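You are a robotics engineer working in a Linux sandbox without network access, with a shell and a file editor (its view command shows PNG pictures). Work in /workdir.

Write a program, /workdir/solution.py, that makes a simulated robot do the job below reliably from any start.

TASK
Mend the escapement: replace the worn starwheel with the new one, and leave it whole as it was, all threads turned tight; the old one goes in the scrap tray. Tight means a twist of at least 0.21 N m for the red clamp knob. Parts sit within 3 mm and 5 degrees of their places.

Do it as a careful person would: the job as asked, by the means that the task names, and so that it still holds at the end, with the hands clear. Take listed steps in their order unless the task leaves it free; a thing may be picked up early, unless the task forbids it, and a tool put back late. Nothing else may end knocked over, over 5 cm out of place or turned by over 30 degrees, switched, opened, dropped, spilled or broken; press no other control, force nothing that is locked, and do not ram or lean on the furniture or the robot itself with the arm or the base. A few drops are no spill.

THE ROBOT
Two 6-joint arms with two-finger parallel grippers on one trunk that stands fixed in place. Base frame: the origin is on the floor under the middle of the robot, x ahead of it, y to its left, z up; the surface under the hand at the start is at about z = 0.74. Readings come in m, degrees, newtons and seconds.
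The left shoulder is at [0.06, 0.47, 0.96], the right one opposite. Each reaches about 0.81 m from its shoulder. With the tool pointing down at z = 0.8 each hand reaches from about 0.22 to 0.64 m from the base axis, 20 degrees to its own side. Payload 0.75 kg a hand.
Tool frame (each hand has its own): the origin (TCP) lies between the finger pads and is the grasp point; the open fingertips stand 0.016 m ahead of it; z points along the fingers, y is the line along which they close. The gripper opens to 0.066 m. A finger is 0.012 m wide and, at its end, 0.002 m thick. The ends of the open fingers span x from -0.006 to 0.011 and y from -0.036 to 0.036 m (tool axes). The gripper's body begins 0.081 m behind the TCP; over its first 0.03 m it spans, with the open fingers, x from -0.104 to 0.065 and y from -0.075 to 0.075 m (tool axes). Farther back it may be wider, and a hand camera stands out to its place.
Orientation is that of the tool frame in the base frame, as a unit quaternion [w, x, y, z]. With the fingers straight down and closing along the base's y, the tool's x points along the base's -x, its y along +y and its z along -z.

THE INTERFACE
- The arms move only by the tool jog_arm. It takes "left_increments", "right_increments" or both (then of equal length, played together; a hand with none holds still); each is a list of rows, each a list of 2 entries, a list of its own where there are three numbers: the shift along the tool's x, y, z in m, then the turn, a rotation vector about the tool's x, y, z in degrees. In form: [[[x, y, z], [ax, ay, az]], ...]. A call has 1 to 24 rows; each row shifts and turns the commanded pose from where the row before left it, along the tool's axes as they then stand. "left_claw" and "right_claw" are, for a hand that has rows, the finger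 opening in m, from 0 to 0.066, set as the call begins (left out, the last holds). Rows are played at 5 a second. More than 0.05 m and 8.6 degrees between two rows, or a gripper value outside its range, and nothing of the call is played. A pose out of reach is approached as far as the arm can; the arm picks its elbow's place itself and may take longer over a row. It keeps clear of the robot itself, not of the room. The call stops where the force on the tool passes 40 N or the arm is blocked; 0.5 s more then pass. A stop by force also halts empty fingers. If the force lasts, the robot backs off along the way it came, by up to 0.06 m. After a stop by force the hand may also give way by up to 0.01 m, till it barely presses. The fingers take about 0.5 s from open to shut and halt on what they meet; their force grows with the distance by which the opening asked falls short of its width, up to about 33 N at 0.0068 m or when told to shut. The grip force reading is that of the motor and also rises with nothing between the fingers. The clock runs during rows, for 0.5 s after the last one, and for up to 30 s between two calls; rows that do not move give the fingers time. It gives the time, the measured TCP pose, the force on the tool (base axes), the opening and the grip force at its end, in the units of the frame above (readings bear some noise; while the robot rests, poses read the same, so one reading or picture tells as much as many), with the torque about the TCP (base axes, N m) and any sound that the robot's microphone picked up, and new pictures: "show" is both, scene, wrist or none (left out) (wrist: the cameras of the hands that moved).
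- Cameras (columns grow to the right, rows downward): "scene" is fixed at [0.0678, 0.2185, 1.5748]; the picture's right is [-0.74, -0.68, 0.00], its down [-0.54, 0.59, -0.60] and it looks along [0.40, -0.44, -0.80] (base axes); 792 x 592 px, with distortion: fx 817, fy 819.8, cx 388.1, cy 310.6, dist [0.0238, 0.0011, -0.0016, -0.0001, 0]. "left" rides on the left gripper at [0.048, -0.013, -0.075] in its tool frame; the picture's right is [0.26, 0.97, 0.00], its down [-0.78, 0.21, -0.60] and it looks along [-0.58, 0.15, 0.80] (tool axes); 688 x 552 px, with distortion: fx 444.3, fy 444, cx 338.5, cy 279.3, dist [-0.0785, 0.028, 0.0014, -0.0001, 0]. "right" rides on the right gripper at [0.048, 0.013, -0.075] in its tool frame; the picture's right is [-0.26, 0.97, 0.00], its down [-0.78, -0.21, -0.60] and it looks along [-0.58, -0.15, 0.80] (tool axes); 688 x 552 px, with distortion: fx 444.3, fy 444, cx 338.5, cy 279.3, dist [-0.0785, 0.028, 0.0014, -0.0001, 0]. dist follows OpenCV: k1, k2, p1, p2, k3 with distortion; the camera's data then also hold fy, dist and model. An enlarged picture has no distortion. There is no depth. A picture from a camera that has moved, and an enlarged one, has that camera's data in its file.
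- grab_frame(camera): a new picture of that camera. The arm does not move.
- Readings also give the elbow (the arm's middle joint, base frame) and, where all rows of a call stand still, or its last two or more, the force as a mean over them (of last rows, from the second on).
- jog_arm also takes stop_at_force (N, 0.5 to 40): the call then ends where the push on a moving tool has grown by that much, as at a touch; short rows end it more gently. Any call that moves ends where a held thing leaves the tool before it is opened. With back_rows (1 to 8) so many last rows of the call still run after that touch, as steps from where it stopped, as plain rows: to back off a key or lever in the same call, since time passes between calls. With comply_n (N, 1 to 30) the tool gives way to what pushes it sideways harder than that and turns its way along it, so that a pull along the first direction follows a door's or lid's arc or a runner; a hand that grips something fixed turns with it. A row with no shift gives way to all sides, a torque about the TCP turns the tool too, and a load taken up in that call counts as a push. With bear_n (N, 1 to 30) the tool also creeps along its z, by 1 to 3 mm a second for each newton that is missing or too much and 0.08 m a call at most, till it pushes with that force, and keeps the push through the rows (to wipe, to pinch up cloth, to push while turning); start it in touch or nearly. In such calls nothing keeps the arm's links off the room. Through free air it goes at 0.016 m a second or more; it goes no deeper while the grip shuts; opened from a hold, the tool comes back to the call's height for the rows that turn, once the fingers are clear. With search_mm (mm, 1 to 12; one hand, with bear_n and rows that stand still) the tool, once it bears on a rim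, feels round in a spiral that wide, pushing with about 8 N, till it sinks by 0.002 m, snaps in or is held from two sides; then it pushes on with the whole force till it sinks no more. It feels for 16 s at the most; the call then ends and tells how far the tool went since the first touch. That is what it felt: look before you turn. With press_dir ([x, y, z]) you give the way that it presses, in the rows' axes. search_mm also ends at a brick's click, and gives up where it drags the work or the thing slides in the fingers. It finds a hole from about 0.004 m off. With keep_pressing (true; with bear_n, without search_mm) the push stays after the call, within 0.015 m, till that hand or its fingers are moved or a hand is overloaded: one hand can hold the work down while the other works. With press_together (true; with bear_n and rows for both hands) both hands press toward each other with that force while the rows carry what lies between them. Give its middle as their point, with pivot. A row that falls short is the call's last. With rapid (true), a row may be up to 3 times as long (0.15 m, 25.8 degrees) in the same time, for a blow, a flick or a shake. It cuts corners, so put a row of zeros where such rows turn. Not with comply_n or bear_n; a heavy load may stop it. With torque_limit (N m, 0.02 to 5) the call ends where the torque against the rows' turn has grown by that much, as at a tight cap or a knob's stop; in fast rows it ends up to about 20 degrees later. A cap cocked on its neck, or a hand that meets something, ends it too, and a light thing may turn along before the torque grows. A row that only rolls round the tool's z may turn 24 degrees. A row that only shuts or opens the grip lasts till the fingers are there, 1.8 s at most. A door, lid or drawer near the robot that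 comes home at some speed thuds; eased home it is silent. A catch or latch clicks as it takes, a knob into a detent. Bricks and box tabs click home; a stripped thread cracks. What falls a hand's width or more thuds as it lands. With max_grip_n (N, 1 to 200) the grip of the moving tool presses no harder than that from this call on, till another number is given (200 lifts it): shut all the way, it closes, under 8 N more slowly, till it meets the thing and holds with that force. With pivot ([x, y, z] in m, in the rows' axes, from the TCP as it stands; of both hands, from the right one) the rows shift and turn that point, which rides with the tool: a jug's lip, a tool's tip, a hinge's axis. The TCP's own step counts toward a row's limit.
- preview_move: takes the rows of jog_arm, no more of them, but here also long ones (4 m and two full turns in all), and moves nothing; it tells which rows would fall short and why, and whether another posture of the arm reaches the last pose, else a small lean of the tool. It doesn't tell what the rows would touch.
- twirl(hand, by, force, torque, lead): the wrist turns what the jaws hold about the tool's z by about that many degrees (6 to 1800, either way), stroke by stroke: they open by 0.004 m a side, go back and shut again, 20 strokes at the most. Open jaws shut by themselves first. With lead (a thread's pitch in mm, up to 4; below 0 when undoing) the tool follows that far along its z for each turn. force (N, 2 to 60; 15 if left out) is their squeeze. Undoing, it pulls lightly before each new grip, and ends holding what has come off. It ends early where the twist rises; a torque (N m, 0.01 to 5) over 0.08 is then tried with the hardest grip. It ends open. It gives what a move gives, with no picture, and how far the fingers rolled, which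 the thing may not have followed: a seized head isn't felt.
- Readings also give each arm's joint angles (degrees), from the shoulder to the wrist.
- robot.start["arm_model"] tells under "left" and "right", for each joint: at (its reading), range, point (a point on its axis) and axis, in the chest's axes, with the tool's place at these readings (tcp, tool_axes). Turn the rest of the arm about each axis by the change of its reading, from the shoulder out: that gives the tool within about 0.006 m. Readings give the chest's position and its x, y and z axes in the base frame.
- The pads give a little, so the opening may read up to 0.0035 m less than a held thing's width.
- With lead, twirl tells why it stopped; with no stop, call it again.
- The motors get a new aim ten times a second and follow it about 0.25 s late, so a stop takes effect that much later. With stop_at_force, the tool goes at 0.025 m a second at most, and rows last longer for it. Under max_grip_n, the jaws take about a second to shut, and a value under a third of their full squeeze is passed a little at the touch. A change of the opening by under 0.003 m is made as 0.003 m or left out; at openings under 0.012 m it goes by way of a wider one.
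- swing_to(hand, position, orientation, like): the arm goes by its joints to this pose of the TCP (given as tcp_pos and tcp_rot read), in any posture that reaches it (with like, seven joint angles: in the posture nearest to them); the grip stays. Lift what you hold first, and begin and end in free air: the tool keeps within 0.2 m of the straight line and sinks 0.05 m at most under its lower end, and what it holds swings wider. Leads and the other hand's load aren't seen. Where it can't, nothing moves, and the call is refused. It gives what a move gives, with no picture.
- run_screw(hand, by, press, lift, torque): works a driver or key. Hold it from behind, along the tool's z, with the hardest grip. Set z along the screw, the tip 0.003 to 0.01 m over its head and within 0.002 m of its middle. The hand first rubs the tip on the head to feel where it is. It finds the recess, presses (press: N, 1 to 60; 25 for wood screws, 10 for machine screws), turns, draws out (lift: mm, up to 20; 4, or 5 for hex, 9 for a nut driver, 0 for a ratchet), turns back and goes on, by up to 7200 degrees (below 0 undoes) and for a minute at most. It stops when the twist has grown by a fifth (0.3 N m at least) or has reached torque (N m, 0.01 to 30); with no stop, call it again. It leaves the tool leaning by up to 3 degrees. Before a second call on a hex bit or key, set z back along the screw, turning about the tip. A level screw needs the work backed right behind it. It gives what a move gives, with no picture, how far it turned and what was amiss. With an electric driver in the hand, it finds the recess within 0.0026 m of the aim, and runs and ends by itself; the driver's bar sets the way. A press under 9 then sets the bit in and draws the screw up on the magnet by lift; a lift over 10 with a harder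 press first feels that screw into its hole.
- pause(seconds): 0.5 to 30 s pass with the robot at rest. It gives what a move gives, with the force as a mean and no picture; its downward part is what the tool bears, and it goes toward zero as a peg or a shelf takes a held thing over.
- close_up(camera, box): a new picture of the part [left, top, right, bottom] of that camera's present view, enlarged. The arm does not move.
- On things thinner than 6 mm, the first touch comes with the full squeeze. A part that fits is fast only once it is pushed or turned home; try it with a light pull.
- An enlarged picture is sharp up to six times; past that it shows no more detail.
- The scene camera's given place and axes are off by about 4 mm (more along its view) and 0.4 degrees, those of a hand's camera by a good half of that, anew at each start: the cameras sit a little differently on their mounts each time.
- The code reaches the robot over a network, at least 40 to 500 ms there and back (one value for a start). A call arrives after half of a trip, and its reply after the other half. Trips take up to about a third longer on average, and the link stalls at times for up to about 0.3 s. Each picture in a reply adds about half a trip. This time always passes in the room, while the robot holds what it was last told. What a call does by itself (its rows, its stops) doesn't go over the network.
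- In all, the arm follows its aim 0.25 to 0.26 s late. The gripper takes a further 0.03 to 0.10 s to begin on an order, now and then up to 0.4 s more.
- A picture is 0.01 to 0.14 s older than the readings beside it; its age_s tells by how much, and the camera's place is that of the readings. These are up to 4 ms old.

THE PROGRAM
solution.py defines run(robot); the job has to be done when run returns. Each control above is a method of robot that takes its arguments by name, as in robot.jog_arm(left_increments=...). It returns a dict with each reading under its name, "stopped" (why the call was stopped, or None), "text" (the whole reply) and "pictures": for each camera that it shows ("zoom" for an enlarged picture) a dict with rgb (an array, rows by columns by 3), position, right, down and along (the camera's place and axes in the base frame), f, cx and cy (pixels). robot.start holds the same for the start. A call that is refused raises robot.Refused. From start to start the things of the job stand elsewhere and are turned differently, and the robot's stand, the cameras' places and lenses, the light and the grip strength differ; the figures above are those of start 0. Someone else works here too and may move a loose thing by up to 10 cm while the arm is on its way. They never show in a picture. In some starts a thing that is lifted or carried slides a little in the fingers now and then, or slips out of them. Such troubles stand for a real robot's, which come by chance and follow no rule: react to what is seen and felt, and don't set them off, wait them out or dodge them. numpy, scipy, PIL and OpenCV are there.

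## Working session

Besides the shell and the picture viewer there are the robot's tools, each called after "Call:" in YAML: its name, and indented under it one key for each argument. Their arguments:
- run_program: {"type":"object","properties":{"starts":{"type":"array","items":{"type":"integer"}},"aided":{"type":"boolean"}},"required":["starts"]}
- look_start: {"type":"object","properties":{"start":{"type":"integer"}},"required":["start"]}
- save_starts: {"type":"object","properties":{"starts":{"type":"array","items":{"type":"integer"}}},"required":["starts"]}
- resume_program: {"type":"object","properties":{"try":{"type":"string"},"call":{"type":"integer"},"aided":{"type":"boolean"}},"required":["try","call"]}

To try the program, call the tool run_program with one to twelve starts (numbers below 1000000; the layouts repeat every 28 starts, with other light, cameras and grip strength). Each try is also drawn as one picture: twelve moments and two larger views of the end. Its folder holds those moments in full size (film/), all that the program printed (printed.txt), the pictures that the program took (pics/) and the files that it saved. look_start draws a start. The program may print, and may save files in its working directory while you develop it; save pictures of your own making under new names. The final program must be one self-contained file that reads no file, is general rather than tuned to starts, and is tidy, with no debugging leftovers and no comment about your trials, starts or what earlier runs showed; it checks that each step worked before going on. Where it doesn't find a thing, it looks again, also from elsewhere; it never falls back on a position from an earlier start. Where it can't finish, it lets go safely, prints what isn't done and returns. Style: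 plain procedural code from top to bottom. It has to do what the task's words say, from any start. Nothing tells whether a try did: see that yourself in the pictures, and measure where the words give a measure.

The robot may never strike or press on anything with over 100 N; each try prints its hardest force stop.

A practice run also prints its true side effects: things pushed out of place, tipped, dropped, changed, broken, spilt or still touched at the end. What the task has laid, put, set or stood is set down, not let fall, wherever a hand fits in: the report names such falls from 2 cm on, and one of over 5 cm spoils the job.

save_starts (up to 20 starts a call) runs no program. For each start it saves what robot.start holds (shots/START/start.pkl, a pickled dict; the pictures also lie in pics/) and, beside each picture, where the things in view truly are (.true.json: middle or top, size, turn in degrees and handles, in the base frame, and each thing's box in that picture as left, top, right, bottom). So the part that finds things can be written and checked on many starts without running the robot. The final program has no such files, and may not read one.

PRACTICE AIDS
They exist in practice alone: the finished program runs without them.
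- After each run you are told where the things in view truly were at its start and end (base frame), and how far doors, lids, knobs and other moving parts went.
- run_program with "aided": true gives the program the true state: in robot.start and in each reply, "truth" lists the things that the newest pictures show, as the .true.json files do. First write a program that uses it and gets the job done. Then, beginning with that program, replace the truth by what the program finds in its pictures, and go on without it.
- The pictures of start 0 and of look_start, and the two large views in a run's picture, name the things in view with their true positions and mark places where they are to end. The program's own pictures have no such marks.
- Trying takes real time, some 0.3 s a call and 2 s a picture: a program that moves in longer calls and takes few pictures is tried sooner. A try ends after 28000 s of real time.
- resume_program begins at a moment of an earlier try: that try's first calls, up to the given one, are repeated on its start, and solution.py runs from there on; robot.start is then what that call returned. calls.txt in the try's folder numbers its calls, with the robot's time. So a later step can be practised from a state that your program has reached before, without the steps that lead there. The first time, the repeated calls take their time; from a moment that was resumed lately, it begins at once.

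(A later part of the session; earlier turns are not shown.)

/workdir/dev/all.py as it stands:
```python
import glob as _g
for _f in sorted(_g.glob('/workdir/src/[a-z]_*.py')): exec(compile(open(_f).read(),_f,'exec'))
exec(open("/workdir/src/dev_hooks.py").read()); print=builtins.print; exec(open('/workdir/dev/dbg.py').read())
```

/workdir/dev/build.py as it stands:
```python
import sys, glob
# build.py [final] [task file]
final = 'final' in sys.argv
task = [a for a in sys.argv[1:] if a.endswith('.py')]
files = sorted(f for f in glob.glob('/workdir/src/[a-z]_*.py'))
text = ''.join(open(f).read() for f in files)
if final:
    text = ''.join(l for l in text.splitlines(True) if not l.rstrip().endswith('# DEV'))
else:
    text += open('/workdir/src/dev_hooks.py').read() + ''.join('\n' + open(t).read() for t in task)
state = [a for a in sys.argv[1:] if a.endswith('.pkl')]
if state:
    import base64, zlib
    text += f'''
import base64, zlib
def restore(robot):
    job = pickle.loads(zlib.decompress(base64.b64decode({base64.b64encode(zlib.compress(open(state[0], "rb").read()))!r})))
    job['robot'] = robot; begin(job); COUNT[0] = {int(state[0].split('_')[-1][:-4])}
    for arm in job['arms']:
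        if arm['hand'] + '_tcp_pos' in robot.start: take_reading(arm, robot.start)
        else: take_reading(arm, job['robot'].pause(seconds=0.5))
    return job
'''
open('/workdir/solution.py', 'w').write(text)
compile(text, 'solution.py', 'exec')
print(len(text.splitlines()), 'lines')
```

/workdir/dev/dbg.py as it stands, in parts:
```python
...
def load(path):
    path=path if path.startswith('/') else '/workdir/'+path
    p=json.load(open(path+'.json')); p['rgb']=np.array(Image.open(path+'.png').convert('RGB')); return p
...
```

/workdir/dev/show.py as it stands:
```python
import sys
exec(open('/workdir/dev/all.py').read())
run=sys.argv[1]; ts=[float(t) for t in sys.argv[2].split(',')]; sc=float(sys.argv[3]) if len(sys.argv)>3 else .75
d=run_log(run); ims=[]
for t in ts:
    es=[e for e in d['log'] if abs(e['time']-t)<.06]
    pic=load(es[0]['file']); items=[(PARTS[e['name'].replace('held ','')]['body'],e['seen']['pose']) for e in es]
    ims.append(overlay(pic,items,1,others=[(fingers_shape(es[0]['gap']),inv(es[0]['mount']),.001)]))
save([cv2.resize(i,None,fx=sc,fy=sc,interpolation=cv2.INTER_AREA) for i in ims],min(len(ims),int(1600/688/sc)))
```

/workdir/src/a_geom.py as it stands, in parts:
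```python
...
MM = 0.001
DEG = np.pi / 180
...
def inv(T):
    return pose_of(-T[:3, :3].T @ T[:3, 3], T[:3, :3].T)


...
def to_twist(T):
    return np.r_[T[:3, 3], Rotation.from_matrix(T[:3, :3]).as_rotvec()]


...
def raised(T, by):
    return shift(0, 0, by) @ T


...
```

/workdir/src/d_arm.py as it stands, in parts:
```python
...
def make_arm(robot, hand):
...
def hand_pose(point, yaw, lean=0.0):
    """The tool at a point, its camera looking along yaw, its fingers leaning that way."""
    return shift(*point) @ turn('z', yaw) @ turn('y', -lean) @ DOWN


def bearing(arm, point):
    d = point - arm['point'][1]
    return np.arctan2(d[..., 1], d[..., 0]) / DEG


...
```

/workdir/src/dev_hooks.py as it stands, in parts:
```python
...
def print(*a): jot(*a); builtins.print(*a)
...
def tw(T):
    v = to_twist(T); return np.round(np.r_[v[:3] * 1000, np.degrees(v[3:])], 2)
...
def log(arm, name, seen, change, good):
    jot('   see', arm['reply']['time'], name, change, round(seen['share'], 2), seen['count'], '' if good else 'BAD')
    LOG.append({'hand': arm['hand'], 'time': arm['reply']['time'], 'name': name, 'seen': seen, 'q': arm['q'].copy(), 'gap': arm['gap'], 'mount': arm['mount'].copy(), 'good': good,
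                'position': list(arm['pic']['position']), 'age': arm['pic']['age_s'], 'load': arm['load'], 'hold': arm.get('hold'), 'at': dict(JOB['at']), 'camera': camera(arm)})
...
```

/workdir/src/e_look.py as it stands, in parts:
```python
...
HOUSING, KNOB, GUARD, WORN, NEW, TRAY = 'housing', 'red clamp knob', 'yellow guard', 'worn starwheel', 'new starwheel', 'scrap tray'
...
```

```bash
cd /workdir; cat > /tmp/task.py <<'E'
def run(robot):
    arms = [make_arm(robot, h) for h in ('left', 'right')]
    def prev(arm, poses):
        rows, T = [], arm['aim']
        for P in poses:
            v = to_twist(inv(T) @ P); rows.append([v[:3].tolist(), (v[3:] / DEG).tolist()]); T = P
        return robot.preview_move(**{arm['hand'] + '_increments': rows})
    arm = arms[0]
    P = hand_pose((0.231, 0.06, 0.762), -67)
    r = prev(arm, [raised(P, 0.1), P]); builtins.print(r['text'][:700], r.keys())
    P = hand_pose((0.331, 0.06, 0.762), -67)
    r = prev(arm, [raised(P, 0.1), P]); builtins.print(r['text'][:700])
    P = hand_pose((0.18, 0.06, 0.762), -67)
    r = prev(arm, [raised(P, 0.1), P]); builtins.print(r['text'][:700])
    P = hand_pose((0.47, 0.0, 0.762), -50)
    r = prev(arm, [raised(P, 0.1), P]); builtins.print(r['text'][:700])
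E
python dev/build.py /tmp/task.py
```

```text
1363 lines
```

Call:
run_program:
  starts: [17]
  aided: true

```text
start 17: the program ran to its end; ended at 0 s after 4 calls; force stops 0; side effects: none; picture: runs/018_start17/film.png
truly, at the start (base frame, m): new starwheel middle [0.292, -0.052, 0.755], turned 155.0 degrees; yellow guard middle [0.34, 0.07, 0.779], turned -90.0 degrees; red clamp knob middle [0.34, 0.026, 0.797], turned -90.0 degrees; worn starwheel middle [0.34, 0.07, 0.781], turned -90.0 degrees; scrap top [0.453, -0.097, 0.744], turned -62.0 degrees; scrap tray middle [0.453, -0.097, 0.754], turned -62.0 degrees
truly, at the end (base frame, m): new starwheel middle [0.292, -0.052, 0.755], turned 155.0 degrees; yellow guard middle [0.34, 0.07, 0.779], turned -90.0 degrees; red clamp knob middle [0.34, 0.026, 0.797], turned -90.0 degrees; worn starwheel middle [0.34, 0.07, 0.781], turned -90.0 degrees; scrap top [0.453, -0.097, 0.744], turned -62.0 degrees; scrap tray middle [0.453, -0.097, 0.754], turned -62.0 degrees
left hand would fall short: row 2 (row 2: the arm would meet the robot's body; short by 0.039 m and 0.0 degrees; no clear posture reaches the last pose from here; it does with the tool turned by [-6.0, 14.0, 0.0] degrees about the base axes) dict_keys(['stopped', 'text', 'left hand would fall short', 'truth', 'pictures'])
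every row is in reach
left hand would fall short: row 2 (row 2: the arm would meet the robot's body; short by 0.087 m and 0.0 degrees; no clear posture reaches the last pose from here)
left hand would fall short: row 1, 2 (row 1: the arm is stretched; short by 0.042 m and 7.0 degrees; no clear posture reaches the last pose from here; it does with the tool turned by [-3.0, -30.0, 0.0] degrees about the base axes)
```

```bash
cd /workdir; cat > /tmp/task.py <<'E'
import re
def run(robot):
    arms = [make_arm(robot, h) for h in ('left', 'right')]
    def prev(arm, poses):
        rows, T = [], arm['aim']
        for P in poses:
            v = to_twist(inv(T) @ P); rows.append([v[:3].tolist(), (v[3:] / DEG).tolist()]); T = P
        return robot.preview_move(**{arm['hand'] + '_increments': rows})['text']
    f = open('map.txt', 'w')
    ys = (-0.1, -0.05, 0, 0.05, 0.1, 0.15, 0.2, 0.25, 0.3, 0.35)
    builtins.print(robot.start['pictures']['scene']['position'], ys, file=f)
    for arm in arms:
        for z, by, lean in ((0.76, 0, 0), (0.80, 0, 0), (0.86, 0, 0), (0.76, 70, 0), (0.76, -70, 0), (0.76, 0, 15)):
            out = []
            for y in ys:
                xs = np.arange(0.33, 0.10, -0.01)
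                pts = [np.array([x, y * arm['side'], z]) for x in xs]
                t = prev(arm, [hand_pose(p, bearing(arm, p) + by * arm['side'], lean) for p in pts])
                m = re.search(r"fall short: row ([\d, ]+)", t)
                if not m: out.append('ok'); continue
                bad = [int(k) for k in re.findall(r'\d+', m[1])]
                good = [x for k, x in enumerate(xs) if k + 1 not in bad]
                out.append((f'{min(good):.2f}' if good else 'none') + ('b' if 'body' in t else '?'))
            builtins.print(arm['hand'], z, by, lean, *out, file=f, flush=True)
    builtins.print(t, file=f, flush=True)
E
python dev/build.py /tmp/task.py
```

```text
1372 lines
```

Call:
run_program:
  starts: [17]
  aided: true

```text
start 17: the program ran to its end; ended at 10 s after 120 calls; force stops 0; side effects: none; picture: runs/019_start17/film.png
truly, at the start (base frame, m): new starwheel middle [0.292, -0.052, 0.755], turned 155.0 degrees; yellow guard middle [0.34, 0.07, 0.779], turned -90.0 degrees; red clamp knob middle [0.34, 0.026, 0.797], turned -90.0 degrees; worn starwheel middle [0.34, 0.07, 0.781], turned -90.0 degrees; scrap top [0.453, -0.097, 0.744], turned -62.0 degrees; scrap tray middle [0.453, -0.097, 0.754], turned -62.0 degrees
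truly, at the end (base frame, m): new starwheel middle [0.292, -0.052, 0.755], turned 155.0 degrees; yellow guard middle [0.34, 0.07, 0.779], turned -90.0 degrees; red clamp knob middle [0.34, 0.026, 0.797], turned -90.0 degrees; worn starwheel middle [0.34, 0.07, 0.781], turned -90.0 degrees; scrap top [0.453, -0.097, 0.744], turned -62.0 degrees; scrap tray middle [0.453, -0.097, 0.754], turned -62.0 degrees
```

```bash
cd /workdir; cat runs/019_start17/map.txt
```

```text
[0.13 0.67 1.32] (-0.1, -0.05, 0, 0.05, 0.1, 0.15, 0.2, 0.25, 0.3, 0.35)
left 0.76 0 0 0.24? 0.24b 0.24b 0.24b 0.24b 0.24b 0.24b 0.24b 0.24b 0.23b
left 0.8 0 0 0.23? 0.23b 0.23b 0.23b 0.23b 0.23b 0.23b 0.23b 0.23b 0.22b
left 0.86 0 0 none? 0.30? ok ok ok ok ok ok ok ok
left 0.76 70 0 0.21? 0.21b 0.21b 0.21b 0.21b 0.21b 0.23b 0.23b 0.23b 0.23b
left 0.76 -70 0 0.23? 0.23b 0.24b 0.24b 0.24b 0.24b 0.24b 0.24b 0.25b 0.25b
left 0.76 0 15 0.25b 0.25b 0.26b 0.26b 0.26b 0.26b 0.26b 0.26b 0.25b 0.26b
right 0.76 0 0 0.24? 0.24b 0.24b 0.24b 0.24b 0.24b 0.24b 0.24b 0.24b 0.23b
right 0.8 0 0 0.23? 0.23b 0.23b 0.23b 0.23b 0.23b 0.23b 0.23b 0.23b 0.22b
right 0.86 0 0 0.11? ok ok ok ok ok ok ok ok ok
right 0.76 70 0 0.21? 0.21b 0.21b 0.21b 0.21b 0.21b 0.23b 0.23b 0.23b 0.23b
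right 0.76 -70 0 0.23? 0.24b 0.24b 0.24b 0.24b 0.24b 0.24b 0.24b 0.25b 0.25b
right 0.76 0 15 0.25b 0.25b 0.26b 0.26b 0.26b 0.26b 0.26b 0.26b 0.25b 0.28?
right hand would fall short: row 7, 8, 9, 10, 11, 12, 13, 14, 15, 16, 17, 18, 19, 20, 21, 22, 23 (row 7: the arm can't take that pose from this posture; short by 0.006 m and 1.0 degrees; no clear posture reaches the last pose from here)
```

```bash
cd /workdir; cat > /tmp/task.py <<'E'
import re
def run(robot):
    arm = make_arm(robot, 'left')
    def prev(arm, poses):
        rows, T = [], arm['aim']
        for P in poses:
            v = to_twist(inv(T) @ P); rows.append([v[:3].tolist(), (v[3:] / DEG).tolist()]); T = P
        return robot.preview_move(**{arm['hand'] + '_increments': rows})['text']
    f = open('map.txt', 'w')
    yaws = (-180, -150, -120, -90, -60, -45, -30, -15, 0, 15, 30, 45, 60, 90)
    builtins.print(yaws, file=f)
    for y, z, lean in ((.15, 0.755, 0), (.15, 0.77, 0), (.15, 0.79, 0), (.15, 0.81, 0), (.15, 0.83, 0), (.15, 0.85, 0), (.15, 0.76, -15), (.15, 0.76, -30), (.15, 0.76, 15), (.15, 0.76, 30), (.15, 0.76, 45), (.15, 0.76, -45), (0.0, .76, 0), (0.3, .76, 0)):
        out = []
        for yaw in yaws:
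            xs = np.arange(0.31, 0.13, -0.008)
            t = prev(arm, [hand_pose((.31, y, .9), yaw / 2 - 30)] + [hand_pose((x, y, z), yaw, lean) for x in xs])
            m = re.search(r"fall short: row ([\d, ]+)", t)
            if not m: out.append('  ok'); continue
            bad = [int(k) for k in re.findall(r'\d+', m[1])]
            good = [x for k, x in enumerate(xs) if k + 2 not in bad]
            out.append((f'{min(good)*1000:.0f}' if good else 'non') + ('b' if 'body' in t else '?'))
        builtins.print(y, z, f'{lean:3d}', *out, file=f, flush=True)
E
python dev/build.py /tmp/task.py
```

```text
1369 lines
```

Call:
run_program:
  starts: [1]
  aided: true

```text
start 1: the program ran to its end; ended at 11 s after 196 calls; force stops 0; side effects: none; picture: runs/020_start1/film.png
truly, at the start (base frame, m): new starwheel middle [0.228, 0.185, 0.755], turned 125.0 degrees; yellow guard middle [0.39, 0.02, 0.779], turned -90.0 degrees; red clamp knob middle [0.39, -0.024, 0.797], turned -90.0 degrees; worn starwheel middle [0.39, 0.02, 0.781], turned -90.0 degrees; scrap top [0.462, -0.189, 0.744], turned -111.0 degrees; scrap tray middle [0.462, -0.189, 0.754], turned -111.0 degrees; leaflet middle [0.683, -0.144, 0.873], turned -91.0 degrees
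truly, at the end (base frame, m): new starwheel middle [0.228, 0.185, 0.755], turned 125.0 degrees; yellow guard middle [0.39, 0.02, 0.779], turned -90.0 degrees; red clamp knob middle [0.39, -0.024, 0.797], turned -90.0 degrees; worn starwheel middle [0.39, 0.02, 0.781], turned -90.0 degrees; scrap top [0.462, -0.189, 0.744], turned -111.0 degrees; scrap tray middle [0.462, -0.189, 0.754], turned -111.0 degrees; leaflet middle [0.683, -0.144, 0.873], turned -91.0 degrees
```

```bash
cd /workdir; cat runs/020_start1/map.txt; grep -A22 "PLAN new" runs/012_start1/printed.txt | grep "PLAN\|grasp miss\|gripped" | cut -c1-170; echo START19; grep -n -B6 -A14 "left the tool" runs/014_start19/notes.txt | cut -c1-170; grep -n -B14 "did not get round" runs/014_start19/notes.txt | cut -c1-170;  grep -n -B8 -A60 "red clamp knob is not where" runs/014_start19/notes.txt | cut -c1-150 | grep -v mount
```

```text
(-180, -150, -120, -90, -60, -45, -30, -15, 0, 15, 30, 45, 60, 90)
0.15 0.755   0 206b 230b 246b 254b 246b 238b 230b 238b 238b 230b 230b 238b 246b 254b
0.15 0.77   0 206b 230b 238b 238b 238b 238b 230b 222b 206b 222b 230b 238b 238b 238b
0.15 0.79   0 198b 222b 238b 230b 238b 230b 222b 214b 198b 214b 222b 230b 238b 238b
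0.15 0.81   0 190b 214b 230b 230b 230b 222b 214b 206b 190b 206b 214b 222b 230b 222b
0.15 0.83   0 182b 206b 214b 214b 214b 214b 206b 198b 190b 198b 206b 214b 214b 214b
0.15 0.85   0   ok   ok   ok   ok   ok   ok   ok   ok   ok   ok   ok   ok   ok   ok
0.15 0.76 -15 302b 294b 262b 254b 238b 230b 222b 206b 190b 206b 222b 230b 238b 254b
0.15 0.76 -30 nonb nonb 270b 254b 230b 214b 206b 198b 190b 198b 206b 222b 230b 254b
0.15 0.76  15 190b 214b 238b 254b 254b 254b 254b 262b 262b 254b 246b 254b 262b 254b
0.15 0.76  30 182b 206b 230b 254b non? 270? 270b 270b 278b 270b 262b 270b 270b 254b
0.15 0.76  45 182b 198b 222b 254b non? non? 286b 294b 302b 294b 286b 286b 278b 254b
0.15 0.76 -45 nonb nonb 286b 254b 222b 214b 206b 198b 190b 198b 206b 214b 222b 254b
0.0 0.76   0 206b 230b 238b 238b 238b 238b 230b 222b 206b 222b 230b 238b 238b 238b
0.3 0.76   0 206b 230b 246b 246b 238b 238b 230b 230b 230b 230b 230b 238b 246b 246b
PLAN new starwheel on the housing left -29.628 0 [387.67  27.24 766.     0.     0.     0.16]
   gripped t 258.4 tool [225.78 192.72 766.05] J [57.7, 22.3, 0.0, 124.3, 1.3, 35.2, 30.4] F [-0.1, -0.8, 3.6] [0.17, 0.03, 0.0] gap 0.0206 33.3
START19
89-      miss [-0.64  0.03  1.62] [-0.03  0.17  0.22]
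90-   see 160.3 housing [-0.2   0.05  0.17  0.08 -0.07 -0.02] 0.77 118 
91-   see 160.3 yellow guard [-0.07  0.04 -0.05 -0.01  0.05 -0.05] 0.96 149 
92-   grasp miss [-0.91  0.    1.79]
93-   gripped t 161.8 tool [439.67 -30.34 789.6 ] J [49.8, 60.1, 0.0, 43.1, -3.0, 77.7, -40.0] F [0.5, 0.5, 4.3] [-0.09, -0.07, -0.01] gap 0.0497 33.0
94-   lifted t 163.1 tool [439.11 -30.79 796.19] J [49.8, 59.9, 0.0, 42.3, -3.0, 79.3, -39.8] F [2.9, 4.4, -5.7] [0.13, -0.1, -0.07] gap 0.0497 32.9
95:   !! 165.3 right stopped in row 5 (right hand): the held thing left the tool; the commanded pose is now the measured one []
96-Trying again: something slipped out of the right hand.
97-===== setback call 88 housing:439,-25,740,0 worn:439,-25,766,0 new:373,105,740,66 scrap:467,-224,740,115 red:331,-29,740,147
98-   mount right [-0.29 -1.68  1.89  0.03 -0.13  0.15] 0.986 142
99-   see 171.8 housing [-0.62 -0.1  -0.29  0.    0.05  0.02] 0.96 193 
100-   spot yellow guard [436.36 -47.65 730.59  -2.27   8.45  74.69] 0.0 0
101-   spot yellow guard [438.21 -24.84 780.37   6.96   0.18   2.46] 1.0 211
102-===== recovered call 92 housing:439,-25,740,0 worn:439,-25,766,0 new:373,105,740,66 scrap:467,-224,740,115 red:331,-29,740,147 yellow:438,-25,780,2
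103-   spot new starwheel [373.33 105.26 744.06  -0.2    0.21  65.69] 0.731 154
104-   spot scrap tray [ 467.37 -224.04  746.05    0.55   -0.38  114.52] 0.868 164
105-   spot red clamp knob [331.52 -24.81 734.42  -0.46   0.16   0.58] 0.561 74
106-   spot red clamp knob [742.11 104.7  737.67  -0.04  -0.18  45.79] 0.311 42
107-   spot red clamp knob [758.08 -59.31 733.82   0.02   0.47  -1.72] 0.361 48
108-PLAN yellow guard on the table right 92.465 0 [ 320.   -140.    740.      0.      0.      0.27]
109-   mount right [-0.3  -1.68  1.87  0.04 -0.14  0.16] 0.993 143
--
122-   gripped t 193.7 tool [438.19 -30.75 797.54] J [48.1, 54.0, 0.0, 54.0, 2.5, 68.0, -45.9] F [-2.4, -5.0, 1.5] [0.11, -0.07, 0.03] gap 0.0497 33.0
123-   lifted t 194.5 tool [437.17 -31.02 797.75] J [48.2, 54.0, 0.0, 54.0, 2.6, 68.3, -46.2] F [3.4, 4.1, -4.4] [0.07, -0.08, 0.09] gap 0.0497 32.5
124-   lifted t 195.5 tool [437.03 -31.09 804.06] J [48.2, 53.4, 0.0, 53.8, 2.6, 69.0, -46.5] F [2.6, 3.2, -4.0] [0.16, -0.08, 0.08] gap 0.0497 33.0
125-   see 196.3 housing [-0.06 -0.21 -0.13 -0.03  0.01  0.01] 0.99 129 
126-   see 196.3 held yellow guard [ 0.02  0.01  0.03 -0.01 -0.1  -0.03] 0.98 159 
127-===== yellow guard held call 107 housing:439,-25,740,0 worn:439,-25,766,0 new:373,105,740,66 scrap:467,-224,740,115 red:331,-29,740,147
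128:   !! 199.3 right stopped in row 4 (right hand): the held thing left the tool; the commanded pose is now the measured one []
129-Trying again: something slipped out of the right hand.
130-===== setback call 109 housing:439,-25,740,0 worn:439,-25,766,0 new:373,105,740,66 scrap:467,-224,740,115 red:331,-29,740,147
131-   mount right [-0.28 -1.67  1.85  0.05 -0.14  0.18] 0.986 142
132-   see 206.7 housing [-0.37  1.8  -0.49 -0.02  0.08 -0.03] 0.82 247 
133-   spot yellow guard [346.05 -48.92 739.93   1.16  -0.17 172.38] 0.985 167
134-===== recovered call 114 housing:439,-25,740,0 worn:439,-25,766,0 new:373,105,740,66 scrap:467,-224,740,115 red:331,-29,740,147 yellow:346,-49,740,-8
135-   spot new starwheel [373.33 105.26 744.06  -0.23   0.22  65.69] 0.724 153
136-   spot scrap tray [ 467.37 -223.97  745.98    0.52   -0.39  114.56] 0.857 162
137-   spot red clamp knob [741.8  104.13 738.18  -0.09  -0.21  45.61] 0.311 42
138-   spot red clamp knob [758.13 -59.35 733.72   0.03   0.44  -1.51] 0.361 48
139-   spot yellow guard [346.01 -48.68 739.13  -0.05  -0.1  172.48] 0.807 213
140-   spot yellow guard [ 734.01 -189.05  736.56   -0.81    1.81    2.22] 0.267 64
141-   spot yellow guard [779.   -32.53 738.04   0.55   2.45 169.2 ] 0.248 98
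142-PLAN worn starwheel in the tray right 49.523 5 [ 467.39 -223.97  744.      0.      0.    114.58]
182-   see 263.7 new starwheel [ 5.73  2.19  0.69  0.17 -0.3  -0.41] 0.82 153 
183-      miss [0.13 0.36 0.11] [0.   0.02 0.22]
184-   see 267.4 housing [-0.18 -0.35  0.31 -0.04  0.01  0.02] 0.8 345 
185-   see 267.4 new starwheel [ 0.07 -0.02  0.32  0.14 -0.1   0.04] 0.8 149 
186-      miss [1.8  0.27 0.21] [ 0.07 -0.26  0.17]
187-   see 270.1 housing [ 0.17 -0.32  0.28 -0.06 -0.02  0.02] 0.83 340 
188-   see 270.1 new starwheel [ 0.15  0.08  0.2   0.11 -0.04 -0.08] 0.8 137 
189-      miss [-2.12  1.46 -4.1 ] [0.47 0.49 0.44]
190-      miss [-2.07  1.42 -3.91] [ 0.34  0.45 -0.15]
191-      miss [-2.12  1.26 -3.81] [ 0.5   0.21 -0.54]
192-      miss [-2.03  1.35 -3.81] [ 0.45  0.29 -0.34]
193-   see 277.7 housing [ 0.13 -0.33  0.09 -0.06 -0.    0.02] 0.79 337 
194-   see 277.7 new starwheel [-2.66 -5.08  0.21  0.02 -0.07  0.42] 0.84 123 
195-   grasp miss [ 1.56 -3.53 -3.72]
196:Trying again: the fingers did not get round the new starwheel.
321-===== yellow guard on the housing call 248 housing:439,-25,740,0 scrap:468,-220,740,114 red:331,-29,740,147 worn:472,-217,744,-21 new:439,-25,766,
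322-   spot scrap tray [ 467.52 -224.1   746.3     0.5    -0.43  114.58] 0.862 163
323-   spot red clamp knob [740.88 107.14 738.88  -0.14   0.05   2.8 ] 0.326 44
324-   spot red clamp knob [758.13 -59.24 733.7    0.02   0.4   -2.17] 0.368 49
325-PLAN red clamp knob on the housing right 58.449 0 [439.66 -69.46 785.     0.     0.     0.27]
327-   see 429.4 housing [ 0.96 -0.08 -0.35  0.3  -0.86  0.19] 0.94 196 
328-   see 429.4 red clamp knob [ 0.26 -3.7   0.01  0.01 -0.   -0.  ] 0.02 2 BAD
329:Trying again: the red clamp knob is not where it was.
330-===== setback call 254 housing:439,-25,740,0 scrap:468,-220,740,114 red:331,-29,740,147 worn:472,-217,744,-21 new:439,-25,766,90 yellow:439,-25,77
332-   see 435.0 housing [-0.62 -0.12 -0.76 -0.03 -0.14 -0.02] 0.91 237 
333-   spot red clamp knob [252.73 -10.39 726.93  -0.86  -1.04  20.96] 0.237 27
335-   see 440.1 housing [ 0.06  0.2   0.79  0.06  0.05 -0.03] 0.98 115 
336-   spot red clamp knob [247.41  -7.16 740.98   9.97  -1.34  14.28] 0.462 18
338-   see 446.6 housing [-0.22 -0.17 -0.64 -0.1  -0.14  0.17] 0.87 288 
340-   see 450.6 housing [-1.3  -0.21 -1.17 -0.04  0.2  -0.18] 0.89 302 
341-   spot red clamp knob [256.43 -11.96 732.94 -11.63 -22.25  45.26] 0.336 41
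343-   see 459.9 housing [-0.12 -1.52 -0.39 -0.42 -0.51 -0.36] 0.91 265 
344-   spot red clamp knob [252.11 -16.76 732.     7.3   -2.44  14.67] 0.415 27
346-   see 464.5 housing [-0.97  2.28 -0.63  0.34  0.07  0.07] 0.94 328 
348-   see 470.3 housing [-0.58 -3.17  2.44 -0.34 -0.06  0.02] 0.81 87 
350-   see 474.2 housing [ 1.47  0.04 -1.1   0.01 -0.05  0.01] 0.92 305 
351-   spot red clamp knob [253.84 -18.07 725.16   6.42  -5.74  12.12] 0.385 37
352-   spot red clamp knob [251.81 -15.48 737.92  -0.14  -0.06   2.4 ] 0.214 28
353-   spot red clamp knob [740.88 107.14 738.85  -0.16   0.03   2.84] 0.326 44
354-   spot red clamp knob [757.81 -58.29 733.94   0.11   0.15  53.6 ] 0.359 46
356-   see 483.8 housing [-3.44 -0.76 -1.25  0.07  0.3  -0.1 ] 0.83 298 
357-   spot red clamp knob [253.83 -15.64 739.37   4.31 -11.31  32.08] 0.383 44
359-   see 491.5 housing [-0.98  1.06  0.05 -0.07  0.17  0.1 ] 0.86 368 
360-   spot red clamp knob [242.75 -11.54 730.41  -9.37  15.18   5.09] 0.316 37
362-   see 498.2 housing [ 0.  0.  0. -0. -0. -0.] 0.0 0 BAD
364-   see 503.3 housing [-1.15  2.22  0.98  0.13  0.03  0.08] 1.0 38 
366-   see 508.9 housing [-2.24  0.28  2.99 -0.34  0.67  0.27] 0.94 401 
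368-   see 514.8 housing [ 1.33 -0.45  1.08  0.08  0.66 -0.36] 0.94 401 
369-Stopped: the red clamp knob was not found.
370-Not done: the red clamp knob is not tight on the housing.
```

```bash
cd /workdir; cat > dev/slides.py <<'E'
import sys,glob,pickle
exec(open('/workdir/dev/all.py').read())
for r in sorted(sum([glob.glob(f'/workdir/runs/{a}*') for a in sys.argv[1:]],[])):
    try: d=pickle.load(open(r+'/log.pkl','rb'))
    except Exception: continue
    out=[]
    for e in d['log']:
        if e['name'].startswith('held'):
            H=e['mount']@e['seen']['pose']; v=H[:3,3]-e['hold'][:3,3]; a=np.linalg.norm(to_twist(inv(e['hold'])@H)[3:5])/DEG
            if np.linalg.norm(v)>1.6*MM or a>4: out.append((e['time'],f"{e['name'].split()[1]} {np.round(v/MM,1).tolist()} {a:.0f}d{'' if e['good'] else ' BAD'}"))
    for c in d['calls']:
        if c['stopped'] and 'left the tool' in c['stopped']: out.append((c['time'],'OUT '+str(c['load']).split()[0]))
    if out: print(r.split('/')[-1],'; '.join(f'{t} {s}' for t,s in sorted(out)[:9]))
E
python dev/slides.py 009 010 011 012 013 014; echo; grep -n -B8 -A12 "left the tool\|met something" runs/014_start20/notes.txt | grep -v "stops so far: 1, the hardest at 60 N'\]$" | cut -c1-190
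```

```text
010_start0 412.3 red [0.5, 0.1, 1.8] 2d
012_start1 266.0 new [0.1, -0.1, 2.6] 0d; 344.6 yellow [0.3, -0.0, 2.6] 2d
012_start2 180.5 yellow [0.5, 0.1, 3.0] 3d; 425.8 yellow [0.4, -0.1, 4.1] 4d
012_start3 245.1 new [0.1, 0.0, 3.2] 0d; 363.6 red [1.0, 0.1, 0.4] 4d
012_start4 178.9 red [0.7, -0.0, 3.3] 4d; 386.4 yellow [0.3, -0.0, 3.5] 3d
013_start11 301.5 new [1.0, -0.0, 3.3] 1d; 418.3 red [1.8, -0.1, -0.6] 1d
013_start13 361.9 worn [1.7, -0.0, 6.7] 0d
013_start14 314.5 OUT yellow; 429.3 worn [0.6, -0.1, 6.3] 1d
013_start15 280.6 worn [-0.1, -2.0, -0.2] 0d; 392.8 yellow [0.4, -0.0, 2.7] 3d
013_start6 221.4 yellow [0.3, 0.0, 2.8] 2d; 276.0 worn [0.5, 0.1, 1.8] 0d; 617.9 yellow [-0.5, -0.1, -0.7] 5d
013_start7 352.9 OUT yellow
013_start8 270.1 worn [-0.2, -1.7, 0.0] 0d
014_start10 445.9 red [1.3, -0.0, 0.3] 5d; 463.8 red [2.5, -0.1, 0.7] 7d
014_start14 329.2 new [0.1, -0.3, -2.7] 3d BAD
014_start19 165.3 OUT yellow; 199.3 OUT yellow; 316.5 new [-0.1, 2.0, -0.3] 1d; 331.5 new [1.8, -0.1, 4.8] 2d
014_start20 223.3 yellow [-1.4, -0.1, -1.4] 0d; 227.1 OUT yellow; 266.1 yellow [0.2, 0.0, 2.5] 2d; 365.6 new [6.3, 0.1, -1.1] 8d; 470.3 OUT yellow; 511.4 yellow [0.3, -0.0, 2.3] 3d
014_start21 135.3 red [0.0, -1.8, -0.1] 0d; 235.7 worn [-0.3, -1.8, 0.4] 0d; 412.8 red [0.3, -2.0, -0.6] 2d
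014_start22 203.8 yellow [0.2, -0.0, -2.1] 0d; 478.0 yellow [0.7, -0.0, 0.6] 5d; 506.8 yellow [0.7, 0.0, 0.6] 5d; 662.5 yellow [0.7, 0.0, 0.6] 5d; 842.1 yellow [0.6, 0.0, 0.6] 5d; 909.9 yellow [0.7, 0.0, 0.5] 5d; 1015.5 yellow [0.6, -0.0, 0.6] 5d; 1081.8 yellow [0.7, -0.0, 0.4] 5d; 1200.1 yellow [0.6, -0.0, 0.5] 5d
014_start6 267.5 OUT yellow; 465.4 new [0.1, -0.0, 2.0] 0d

119-   see 217.6 yellow guard [ 0.7   1.37  0.27 -0.05  0.13 -0.07] 0.96 157 
120-   grasp miss [ 0.83  0.31 -1.54]
121-   gripped t 219.4 tool [442.04 -53.29 794.19] J [47.7, 58.4, 0.0, 45.3, 1.8, 77.8, -41.5] F [0.4, -0.7, -0.1] [0.04, 0.02, -0.03] gap 0.0498 33.2
122-   lifted t 220.8 tool [441.53 -53.94 804.08] J [47.7, 57.5, 0.0, 45.0, 1.8, 79.0, -42.0] F [0.2, 1.1, -4.0] [0.06, -0.1, 0.0] gap 0.0498 32.7
123-   lifted t 222.3 tool [442.35 -53.24 823.56] J [47.7, 56.7, 0.0, 42.8, 1.8, 81.9, -42.0] F [0.3, 1.4, -3.3] [0.02, -0.11, 0.0] gap 0.0498 33.4
124-   see 223.3 housing [-0.59 -0.46  0.12 -0.05  0.06 -0.  ] 1.0 78 
125-   see 223.3 held yellow guard [ 0.06  1.35  1.35  0.04 -0.03 -0.19] 0.95 156 
126-===== yellow guard held call 111 housing:442,-47,740,0 worn:442,-47,766,0 new:479,119,740,76 scrap:433,-273,740,86 red:331,-48,740,15
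127:   !! 227.1 right stopped in row 6 (right hand): the held thing left the tool; the commanded pose is now the measured one []
128-Trying again: something slipped out of the right hand.
129-===== setback call 113 housing:442,-47,740,0 worn:442,-47,766,0 new:479,119,740,76 scrap:433,-273,740,86 red:331,-48,740,15
130-   mount right [-1.09  3.64 -2.12 -0.22  0.14 -0.01] 0.979 138
131-   see 234.8 housing [11.41 -1.07 -1.9   0.05 -0.12 -0.14] 0.95 376 
132-   spot yellow guard [ 340.13 -142.64  738.73   -1.47   10.93   14.62] 0.602 129
133-===== recovered call 118 housing:442,-47,740,0 worn:442,-47,766,0 new:479,119,740,76 scrap:433,-273,740,86 red:331,-48,740,15 yellow:340,-143,739,15
134-   spot new starwheel [479.3  119.3  743.19   0.14  -0.12  75.87] 0.688 149
135-   spot scrap tray [ 432.69 -273.01  739.65   -0.42   -0.26   86.13] 1.0 189
136-   spot red clamp knob [331.95 -50.76 737.29  -0.22   0.24   5.42] 0.835 111
137-   spot red clamp knob [772.59  32.37 737.06   0.27  -0.33  -2.88] 0.429 57
138-PLAN yellow guard on the table right 104.657 0 [ 320.   -160.    740.      0.      0.      0.07]
139-   mount right [-1.09  3.66 -2.08 -0.23  0.14 -0.02] 0.83 117
--
223-   grasp miss [0.69 1.04 0.82]
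224-   gripped t 351.8 tool [479.95 117.1  765.92] J [36.4, 44.7, 0.0, 80.7, 10.9, 43.2, -40.8] F [-2.4, 1.5, 2.8] [0.03, 0.07, -0.06] gap 0.0209 32.9
225-   lifted t 352.7 tool [479.79 117.62 768.52] J [36.4, 44.4, 0.0, 80.6, 10.7, 43.6, -40.1] F [1.3, -0.9, -3.7] [-0.05, -0.15, 0.01] gap 0.0209 33.0
226-   lifted t 353.9 tool [478.98 117.88 774.56] J [36.5, 43.8, 0.0, 80.5, 10.7, 44.5, -40.1] F [1.9, -0.5, -3.6] [-0.07, -0.12, 0.01] gap 0.0209 33.7
227-   see 354.8 housing [ 0.  0.  0.  0. -0. -0.] 0.0 0 BAD
228-   see 354.8 held new starwheel [-0.1  -0.3   0.29 -0.17  0.11 -0.11] 0.83 102 
229-===== new starwheel held call 189 housing:442,-47,740,0 scrap:434,-267,740,86 red:331,-48,740,15 yellow:320,-160,740,0 worn:436,-265,744,-19
231:Trying again: the left hand met something on its way.
232-===== setback call 191 housing:442,-47,740,0 scrap:434,-267,740,86 red:331,-48,740,15 yellow:320,-160,740,0 worn:436,-265,744,-19
238-   see 365.6 housing [ 4.43 -2.99 -4.78 -0.35 -0.39  0.  ] 0.71 141 
239-   see 365.6 held new starwheel [ 5.31  3.58 -0.58 -0.75  7.65 67.73] 0.69 99 
241-      miss [-0.49  1.78 -0.63] [ 0.32 -0.51  0.5 ]
243-      lower 0.004 [-2.74  3.37 -4.53] [-1.0, 2.5, 12.3]
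--
366-   see 466.0 housing [ 0.06  0.06  0.17  0.02 -0.01 -0.01] 1.0 63 
367-   see 466.0 yellow guard [-0.16  0.08  0.1   0.09  0.11  0.06] 0.99 175 
368-   grasp miss [ 0.21 -0.24  0.83]
370-   gripped t 467.8 tool [ 319.53 -165.97  756.55] J [50.1, 33.1, 0.0, 104.3, 1.9, 44.5, -39.1] F [0.2, 1.3, 5.9] [-0.13, -0.1, 0.02] gap 0.0498 32.4
372-   lifted t 468.8 tool [ 319.01 -167.03  760.01] J [50.1, 32.6, 0.0, 104.3, 1.9, 45.3, -39.0] F [1.3, 1.2, -4.4] [0.12, -0.06, -0.01] gap 0.0498 32.8
374-Trying again: something slipped out of the right hand.
375-===== setback call 254 housing:442,-47,740,0 scrap:434,-267,740,86 red:331,-48,740,15 worn:436,-265,744,-19 new:442,-47,766,90
380-   mount right [-1.22  3.6  -1.85 -0.25  0.13 -0.03] 0.993 140
381-   see 477.1 housing [-0.07 -1.35 -1.07  0.   -0.04 -0.02] 0.98 485 
382-   spot yellow guard [ 318.25 -162.13  740.51   -0.05    0.53    0.05] 0.767 202
383-===== recovered call 258 housing:442,-47,740,0 scrap:434,-267,740,86 red:331,-48,740,15 worn:436,-265,744,-19 new:442,-47,766,90 yellow:318,-162,740,0
385-   spot scrap tray [ 433.01 -273.4   739.34   -0.24   -0.07   86.04] 1.0 189
```

```bash
cd /workdir; for r in runs/00*; do [ -f $r/solution.py ] && echo $r $(grep -o "'hold': ([^)]*), 'width': 0.050" $r/solution.py); done | uniq -f1; grep -n "yellow guard held" runs/014_start22/notes.txt | head -3; awk '/yellow guard held/{c++} c==2' runs/014_start22/notes.txt | head -75 | cut -c1-150
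```

```text
runs/003_start0
105:===== yellow guard held call 101 housing:443,-24,740,0 worn:443,-24,766,0 new:301,140,740,16 scrap:520,-245,740,82 red:331,-18,740,15
289:===== yellow guard held call 247 housing:443,-24,740,0 scrap:520,-240,740,81 red:331,-18,740,15 worn:524,-238,744,-23 new:443,-24,766,0
417:===== yellow guard held call 349 housing:443,-24,740,0 scrap:520,-240,740,81 red:331,-18,740,15 worn:524,-238,744,-23 new:443,-24,766,0
===== yellow guard held call 247 housing:443,-24,740,0 scrap:520,-240,740,81 red:331,-18,740,15 worn:524,-238,744,-23 new:443,-24,766,0
   see 459.6 housing [-1.7  -1.64  0.1  -0.08  0.21  0.28] 0.88 46 
   see 459.6 held yellow guard [-0.    0.05 -0.08  0.01 -0.01  0.02] 0.96 159 
      miss [-0.35 -0.72  0.56] [ 0.2   0.01 -0.08]
      miss [-0.23  0.59  4.09] [ 0.04 -0.09  0.21]
      miss [-0.63 -0.83 -0.31] [-0.02  0.09 -0.01]
      miss [0.56 0.22 1.79] [ 0.12 -0.15  0.22]
   see 468.4 housing [-0.28 -0.26  0.29 -0.    0.    0.12] 0.9 62 
   see 468.4 held yellow guard [-0.    0.01 -0.02 -0.02  0.03 -0.02] 0.96 159 
   hover [ 0.58 22.49] [-0.31  0.02 22.49 -0.12  0.17 -0.35]
      down 21.3 [-0.32 -0.16 21.69 -0.07  0.12 -0.16] [6.8, 7.0, -2.3]
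      down 18.3 [-0.16 -0.34 19.32 -0.07 -0.11 -0.07] [-1.2, -1.0, 2.7]
      down 15.3 [ 1.16  1.   18.93  0.26 -0.28 -0.24] [1.6, 3.1, 5.8]
      down 12.3 [ 1.03  1.25 17.04  0.38 -0.38  0.09] [-1.1, -2.1, 5.9]
   see 478.0 housing [ 0.06 -0.69 -0.24 -0.01  0.06 -0.03] 0.88 71 
   see 478.0 held yellow guard [ 0.02 -0.66 -0.62 -5.24 -0.06  0.04] 0.97 165 
   stopped [ 0.94  1.28 16.66 -4.85 -0.51  0.13]
      miss [1.01 2.07 2.16] [ 0.35 -0.22  0.21]
      miss [1.13 0.77 0.67] [ 0.22 -0.15  0.12]
      miss [-0.32 -0.49 -0.52] [-0.12  0.18  0.06]
   see 487.1 housing [-0.35  0.02  0.19 -0.   -0.    0.05] 0.85 47 
   see 487.1 held yellow guard [-0.    0.01  0.02 -0.05 -0.04 -0.  ] 0.96 164 
   hover [ 0.96 24.56] [ 0.73  0.51 24.56  0.08 -0.22 -0.11]
      miss [0.54 0.06 1.36] [-0.   -0.05 -0.32]
      miss [0.61 0.47 0.25] [ 0.16 -0.12  0.13]
      miss [-0.04 -0.46 -0.13] [-0.14  0.07 -0.21]
   see 493.9 housing [-0.1  -0.22 -0.29 -0.01  0.01  0.03] 0.84 47 
   see 493.9 held yellow guard [ 0.02  0.    0.01 -0.01 -0.06 -0.01] 0.96 164 
   hover [ 0.76 24.84] [ 0.15  0.71 24.84  0.15 -0.16  0.17]
      miss [-0.64  0.03 -0.42] [-0.06  0.06 -0.09]
   see 497.0 housing [ 0.18  0.1   0.03  0.02 -0.02  0.02] 0.84 47 
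   see 497.0 held yellow guard [-0.   -0.   -0.   -0.    0.02  0.  ] 0.97 165 
   hover [ 0.61 24.6 ] [ 0.48 -0.09 24.6   0.03 -0.03  0.17]
      down 21.3 [ 0.18 -0.46 20.42  0.06 -0.06  0.03] [2.3, 1.5, 3.3]
      down 18.3 [ 0.75  0.35 20.44 -0.   -0.25 -0.02] [-4.5, -3.6, 1.4]
      down 15.3 [ 0.36  0.41 18.33  0.22 -0.13  0.1 ] [-2.4, -2.1, 3.8]
      down 12.3 [ 0.88  1.09 17.55  0.39 -0.28 -0.01] [-1.5, -1.1, 4.8]
   see 506.8 housing [ 0.04  0.02  0.01  0.   -0.01 -0.  ] 0.89 50 
   see 506.8 held yellow guard [-0.   -0.65 -0.63 -5.18  0.02 -0.01] 0.97 168 
   stopped [ 0.85  0.53 16.9  -4.77 -0.25 -0.02]
      miss [0.96 0.57 1.5 ] [ 0.23 -0.14 -0.04]
      miss [0.78 0.36 0.72] [ 0.09 -0.07 -0.27]
      miss [-0.51  0.21  0.21] [-0.02  0.1   0.25]
   see 515.9 housing [ 0.08 -0.08  0.24  0.01 -0.02 -0.02] 0.89 51 
   see 515.9 held yellow guard [-0.01  0.03 -0.02 -0.01 -0.    0.02] 0.95 165 
   hover [ 0.56 23.93] [ 1.11  0.01 23.93  0.01 -0.08 -0.2 ]
      down 21.3 [ 0.57 -0.5  22.23  0.02 -0.01 -0.19] [-0.8, -1.1, -0.3]
      down 18.3 [ 1.38  0.64 20.86  0.29 -0.35  0.05] [-0.1, -0.5, -0.1]
      down 15.3 [ 1.92  0.69 20.38  0.37 -0.41 -0.19] [-0.8, -1.2, 5.8]
   see 523.1 housing [-0.27 -0.48 -0.1  -0.05  0.04 -0.01] 0.86 49 
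   see 523.1 held yellow guard [-0.01 -0.03  0.   -0.18  0.   -0.01] 0.98 169 
   stopped [ 2.15  1.19 20.38  0.25 -0.45 -0.18]
      miss [-0.34  0.31 -0.22] [-0.1   0.15  0.02]
   see 528.4 housing [ 0.17  0.06  0.03  0.03 -0.03 -0.02] 0.84 51 
   see 528.4 held yellow guard [ 0.   -0.   -0.02 -0.1   0.04  0.  ] 0.96 167 
   hover [ 0.41 24.39] [-0.45 -0.32 24.39 -0.03 -0.07 -0.  ]
      down 21.3 [-1.72 -1.01 20.79  0.04  0.03  0.02] [1.3, 0.7, -0.1]
      down 18.3 [ 0.04  0.2  20.32  0.18 -0.22 -0.06] [0.1, 0.8, 4.3]
      down 15.3 [ 0.54  1.03 19.04  0.46 -0.39 -0.18] [1.2, 1.5, 5.8]
      down 12.3 [ 0.54  1.29 18.84  0.34 -0.4   0.03] [-3.9, -4.0, 3.9]
   see 537.8 housing [-0.04 -0.07  0.06  0.    0.01  0.  ] 0.87 53 
   see 537.8 held yellow guard [ 0.01 -0.37 -0.29 -2.8  -0.04 -0.05] 0.98 174 
   stopped [ 0.55  1.   18.48 -2.42 -0.38  0.  ]
      miss [0.95 0.69 0.35] [0.05 0.01 0.23]
      miss [ 1.46  0.52 -0.03] [ 0.01 -0.12 -0.1 ]
      miss [ 0.35  0.67 -0.35] [ 0.04  0.1  -0.05]
      miss [ 0.46  0.38 -0.04] [-0.02  0.01  0.1 ]
   see 548.6 housing [ 0.13 -0.1   0.16  0.01 -0.02 -0.  ] 0.92 59 
   see 548.6 held yellow guard [-0.01 -0.01 -0.02 -0.12 -0.01  0.02] 0.99 177 
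   hover [ 0.68 24.07] [-0.56  0.42 24.07 -0.11  0.   -0.07]
      down 21.3 [ 0.12  0.39 21.08 -0.04  0.01 -0.15] [-3.9, -3.5, -0.2]
      down 18.3 [ 0.89  1.12 19.8   0.22 -0.07 -0.25] [1.3, 0.8, 4.4]
      down 15.3 [ 0.91  1.56 19.42  0.28 -0.33  0.09] [-1.3, -0.6, 4.8]
      down 12.3 [ 1.13  1.91 19.03  0.39 -0.44 -0.04] [-2.9, -1.6, 4.3]
   see 557.9 housing [-0.09 -0.   -0.19 -0.01  0.02 -0.02] 0.85 52 
```

```bash
cd /workdir; python - <<'E'
exec(open('/workdir/dev/all.py').read())
d=pickle.load(open('runs/014_start22/log.pkl','rb'))
for c in d['calls']:
    if 459<c['time']<560 and any(abs(c['time']-e['time'])<.01 for e in d['log']):
        print(c['time'],c['hand'],[ (x['centre'],x['yaw'],x['tilt']) for x in (c['truth'] or []) if x['name']==GUARD])
print([ (e['time'],tw(e['hold'])) for e in d['log'] if e['name']=='held '+GUARD][:8])
E
grep "mount\|PLAN" runs/014_start22/notes.txt | head -20; python dev/show.py 014_start22 468.4,478.0 1.1
```

```text
459.6 right [([0.441, -0.032, 0.811], -90.0, 0)]
468.4 right [([0.44, -0.034, 0.802], -91.0, 0)]
478.0 right [([0.441, -0.033, 0.796], -90.0, 5)]
487.1 right [([0.441, -0.034, 0.804], -90.0, 0)]
493.9 right [([0.44, -0.034, 0.804], -90.0, 0)]
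497.0 right [([0.441, -0.035, 0.804], -90.0, 0)]
506.8 right [([0.441, -0.033, 0.796], -90.0, 5)]
515.9 right [([0.441, -0.034, 0.803], -90.0, 0)]
523.1 right [([0.442, -0.033, 0.799], -90.0, 0)]
528.4 right [([0.44, -0.035, 0.803], -90.0, 0)]
537.8 right [([0.441, -0.033, 0.798], -90.0, 3)]
548.6 right [([0.439, -0.034, 0.803], -90.0, 1)]
557.9 right [([0.441, -0.032, 0.798], -90.0, 2)]
[(203.8, array([  -4.87,   -0.01,   20.41, -127.81,  126.57,   -0.05])), (209.3, array([  -4.65,   -0.02,   18.27,  127.56, -126.86,    0.03])), (455.0, array([  -5.48,   -0.01,   16.87, -127.18,  127.14,   -0.03])), (459.6, array([  -5.39,    0.02,   16.89,  127.4 , -127.13,    0.23])), (468.4, array([  -5.44,    0.02,   16.97,  127.38, -127.17,    0.23])), (478.0, array([  -5.45,    0.02,   16.99,  127.37, -127.12,    0.24])), (487.1, array([  -4.79,    0.01,   17.61,  124.67, -124.52,   -5.53])), (493.9, array([  -4.8 ,    0.01,   17.59,  124.67, -124.51,   -5.63]))]
PLAN red clamp knob on the table right 46.363 0 [330.   -20.   740.     0.     0.     0.04]
   mount right [-0.91  0.    4.21  0.04 -0.08 -0.12] 0.884 114
PLAN yellow guard on the table right 90.041 0 [ 320.   -130.    740.      0.      0.      0.04]
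   mount right [-0.97 -0.04  4.4   0.06 -0.09 -0.15] 1.0 146
PLAN worn starwheel in the tray right 49.33 5 [ 519.58 -244.86  744.      0.      0.     81.6 ]
   mount right [-0.97 -0.03  4.44  0.05 -0.11 -0.16] 0.984 125
PLAN new starwheel on the housing left -38.822 15 [443.31 -23.67 766.     0.     0.     0.04]
   mount left [-1.56 -0.84  4.01  0.   -0.02  0.18] 0.953 122
PLAN yellow guard on the housing right 90.572 0 [443.31 -23.67 774.     0.     0.     0.04]
   mount right [-0.98 -0.04  4.43  0.05 -0.11 -0.16] 0.856 125
PLAN yellow guard on the housing right 89.78 0 [443.31 -23.67 774.     0.     0.     0.04]
   mount right [-0.91 -0.02  4.27  0.05 -0.11 -0.16] 0.904 132
PLAN yellow guard on the housing right 90.062 0 [443.31 -23.67 774.     0.     0.     0.04]
   mount right [-0.9  -0.01  4.24  0.05 -0.11 -0.16] 0.904 132
PLAN yellow guard on the housing right 90.255 0 [443.31 -23.67 774.     0.     0.     0.04]
   mount right [-0.9  -0.01  4.23  0.05 -0.11 -0.16] 0.897 131
PLAN yellow guard on the housing right 90.378 0 [443.31 -23.67 774.     0.     0.     0.04]
   mount right [-0.9  -0.01  4.22  0.04 -0.11 -0.16] 0.89 130
PLAN yellow guard on the housing right 89.055 0 [443.31 -23.67 774.     0.     0.     0.04]
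   mount right [-0.9  -0.01  4.23  0.04 -0.11 -0.16] 0.911 133
```

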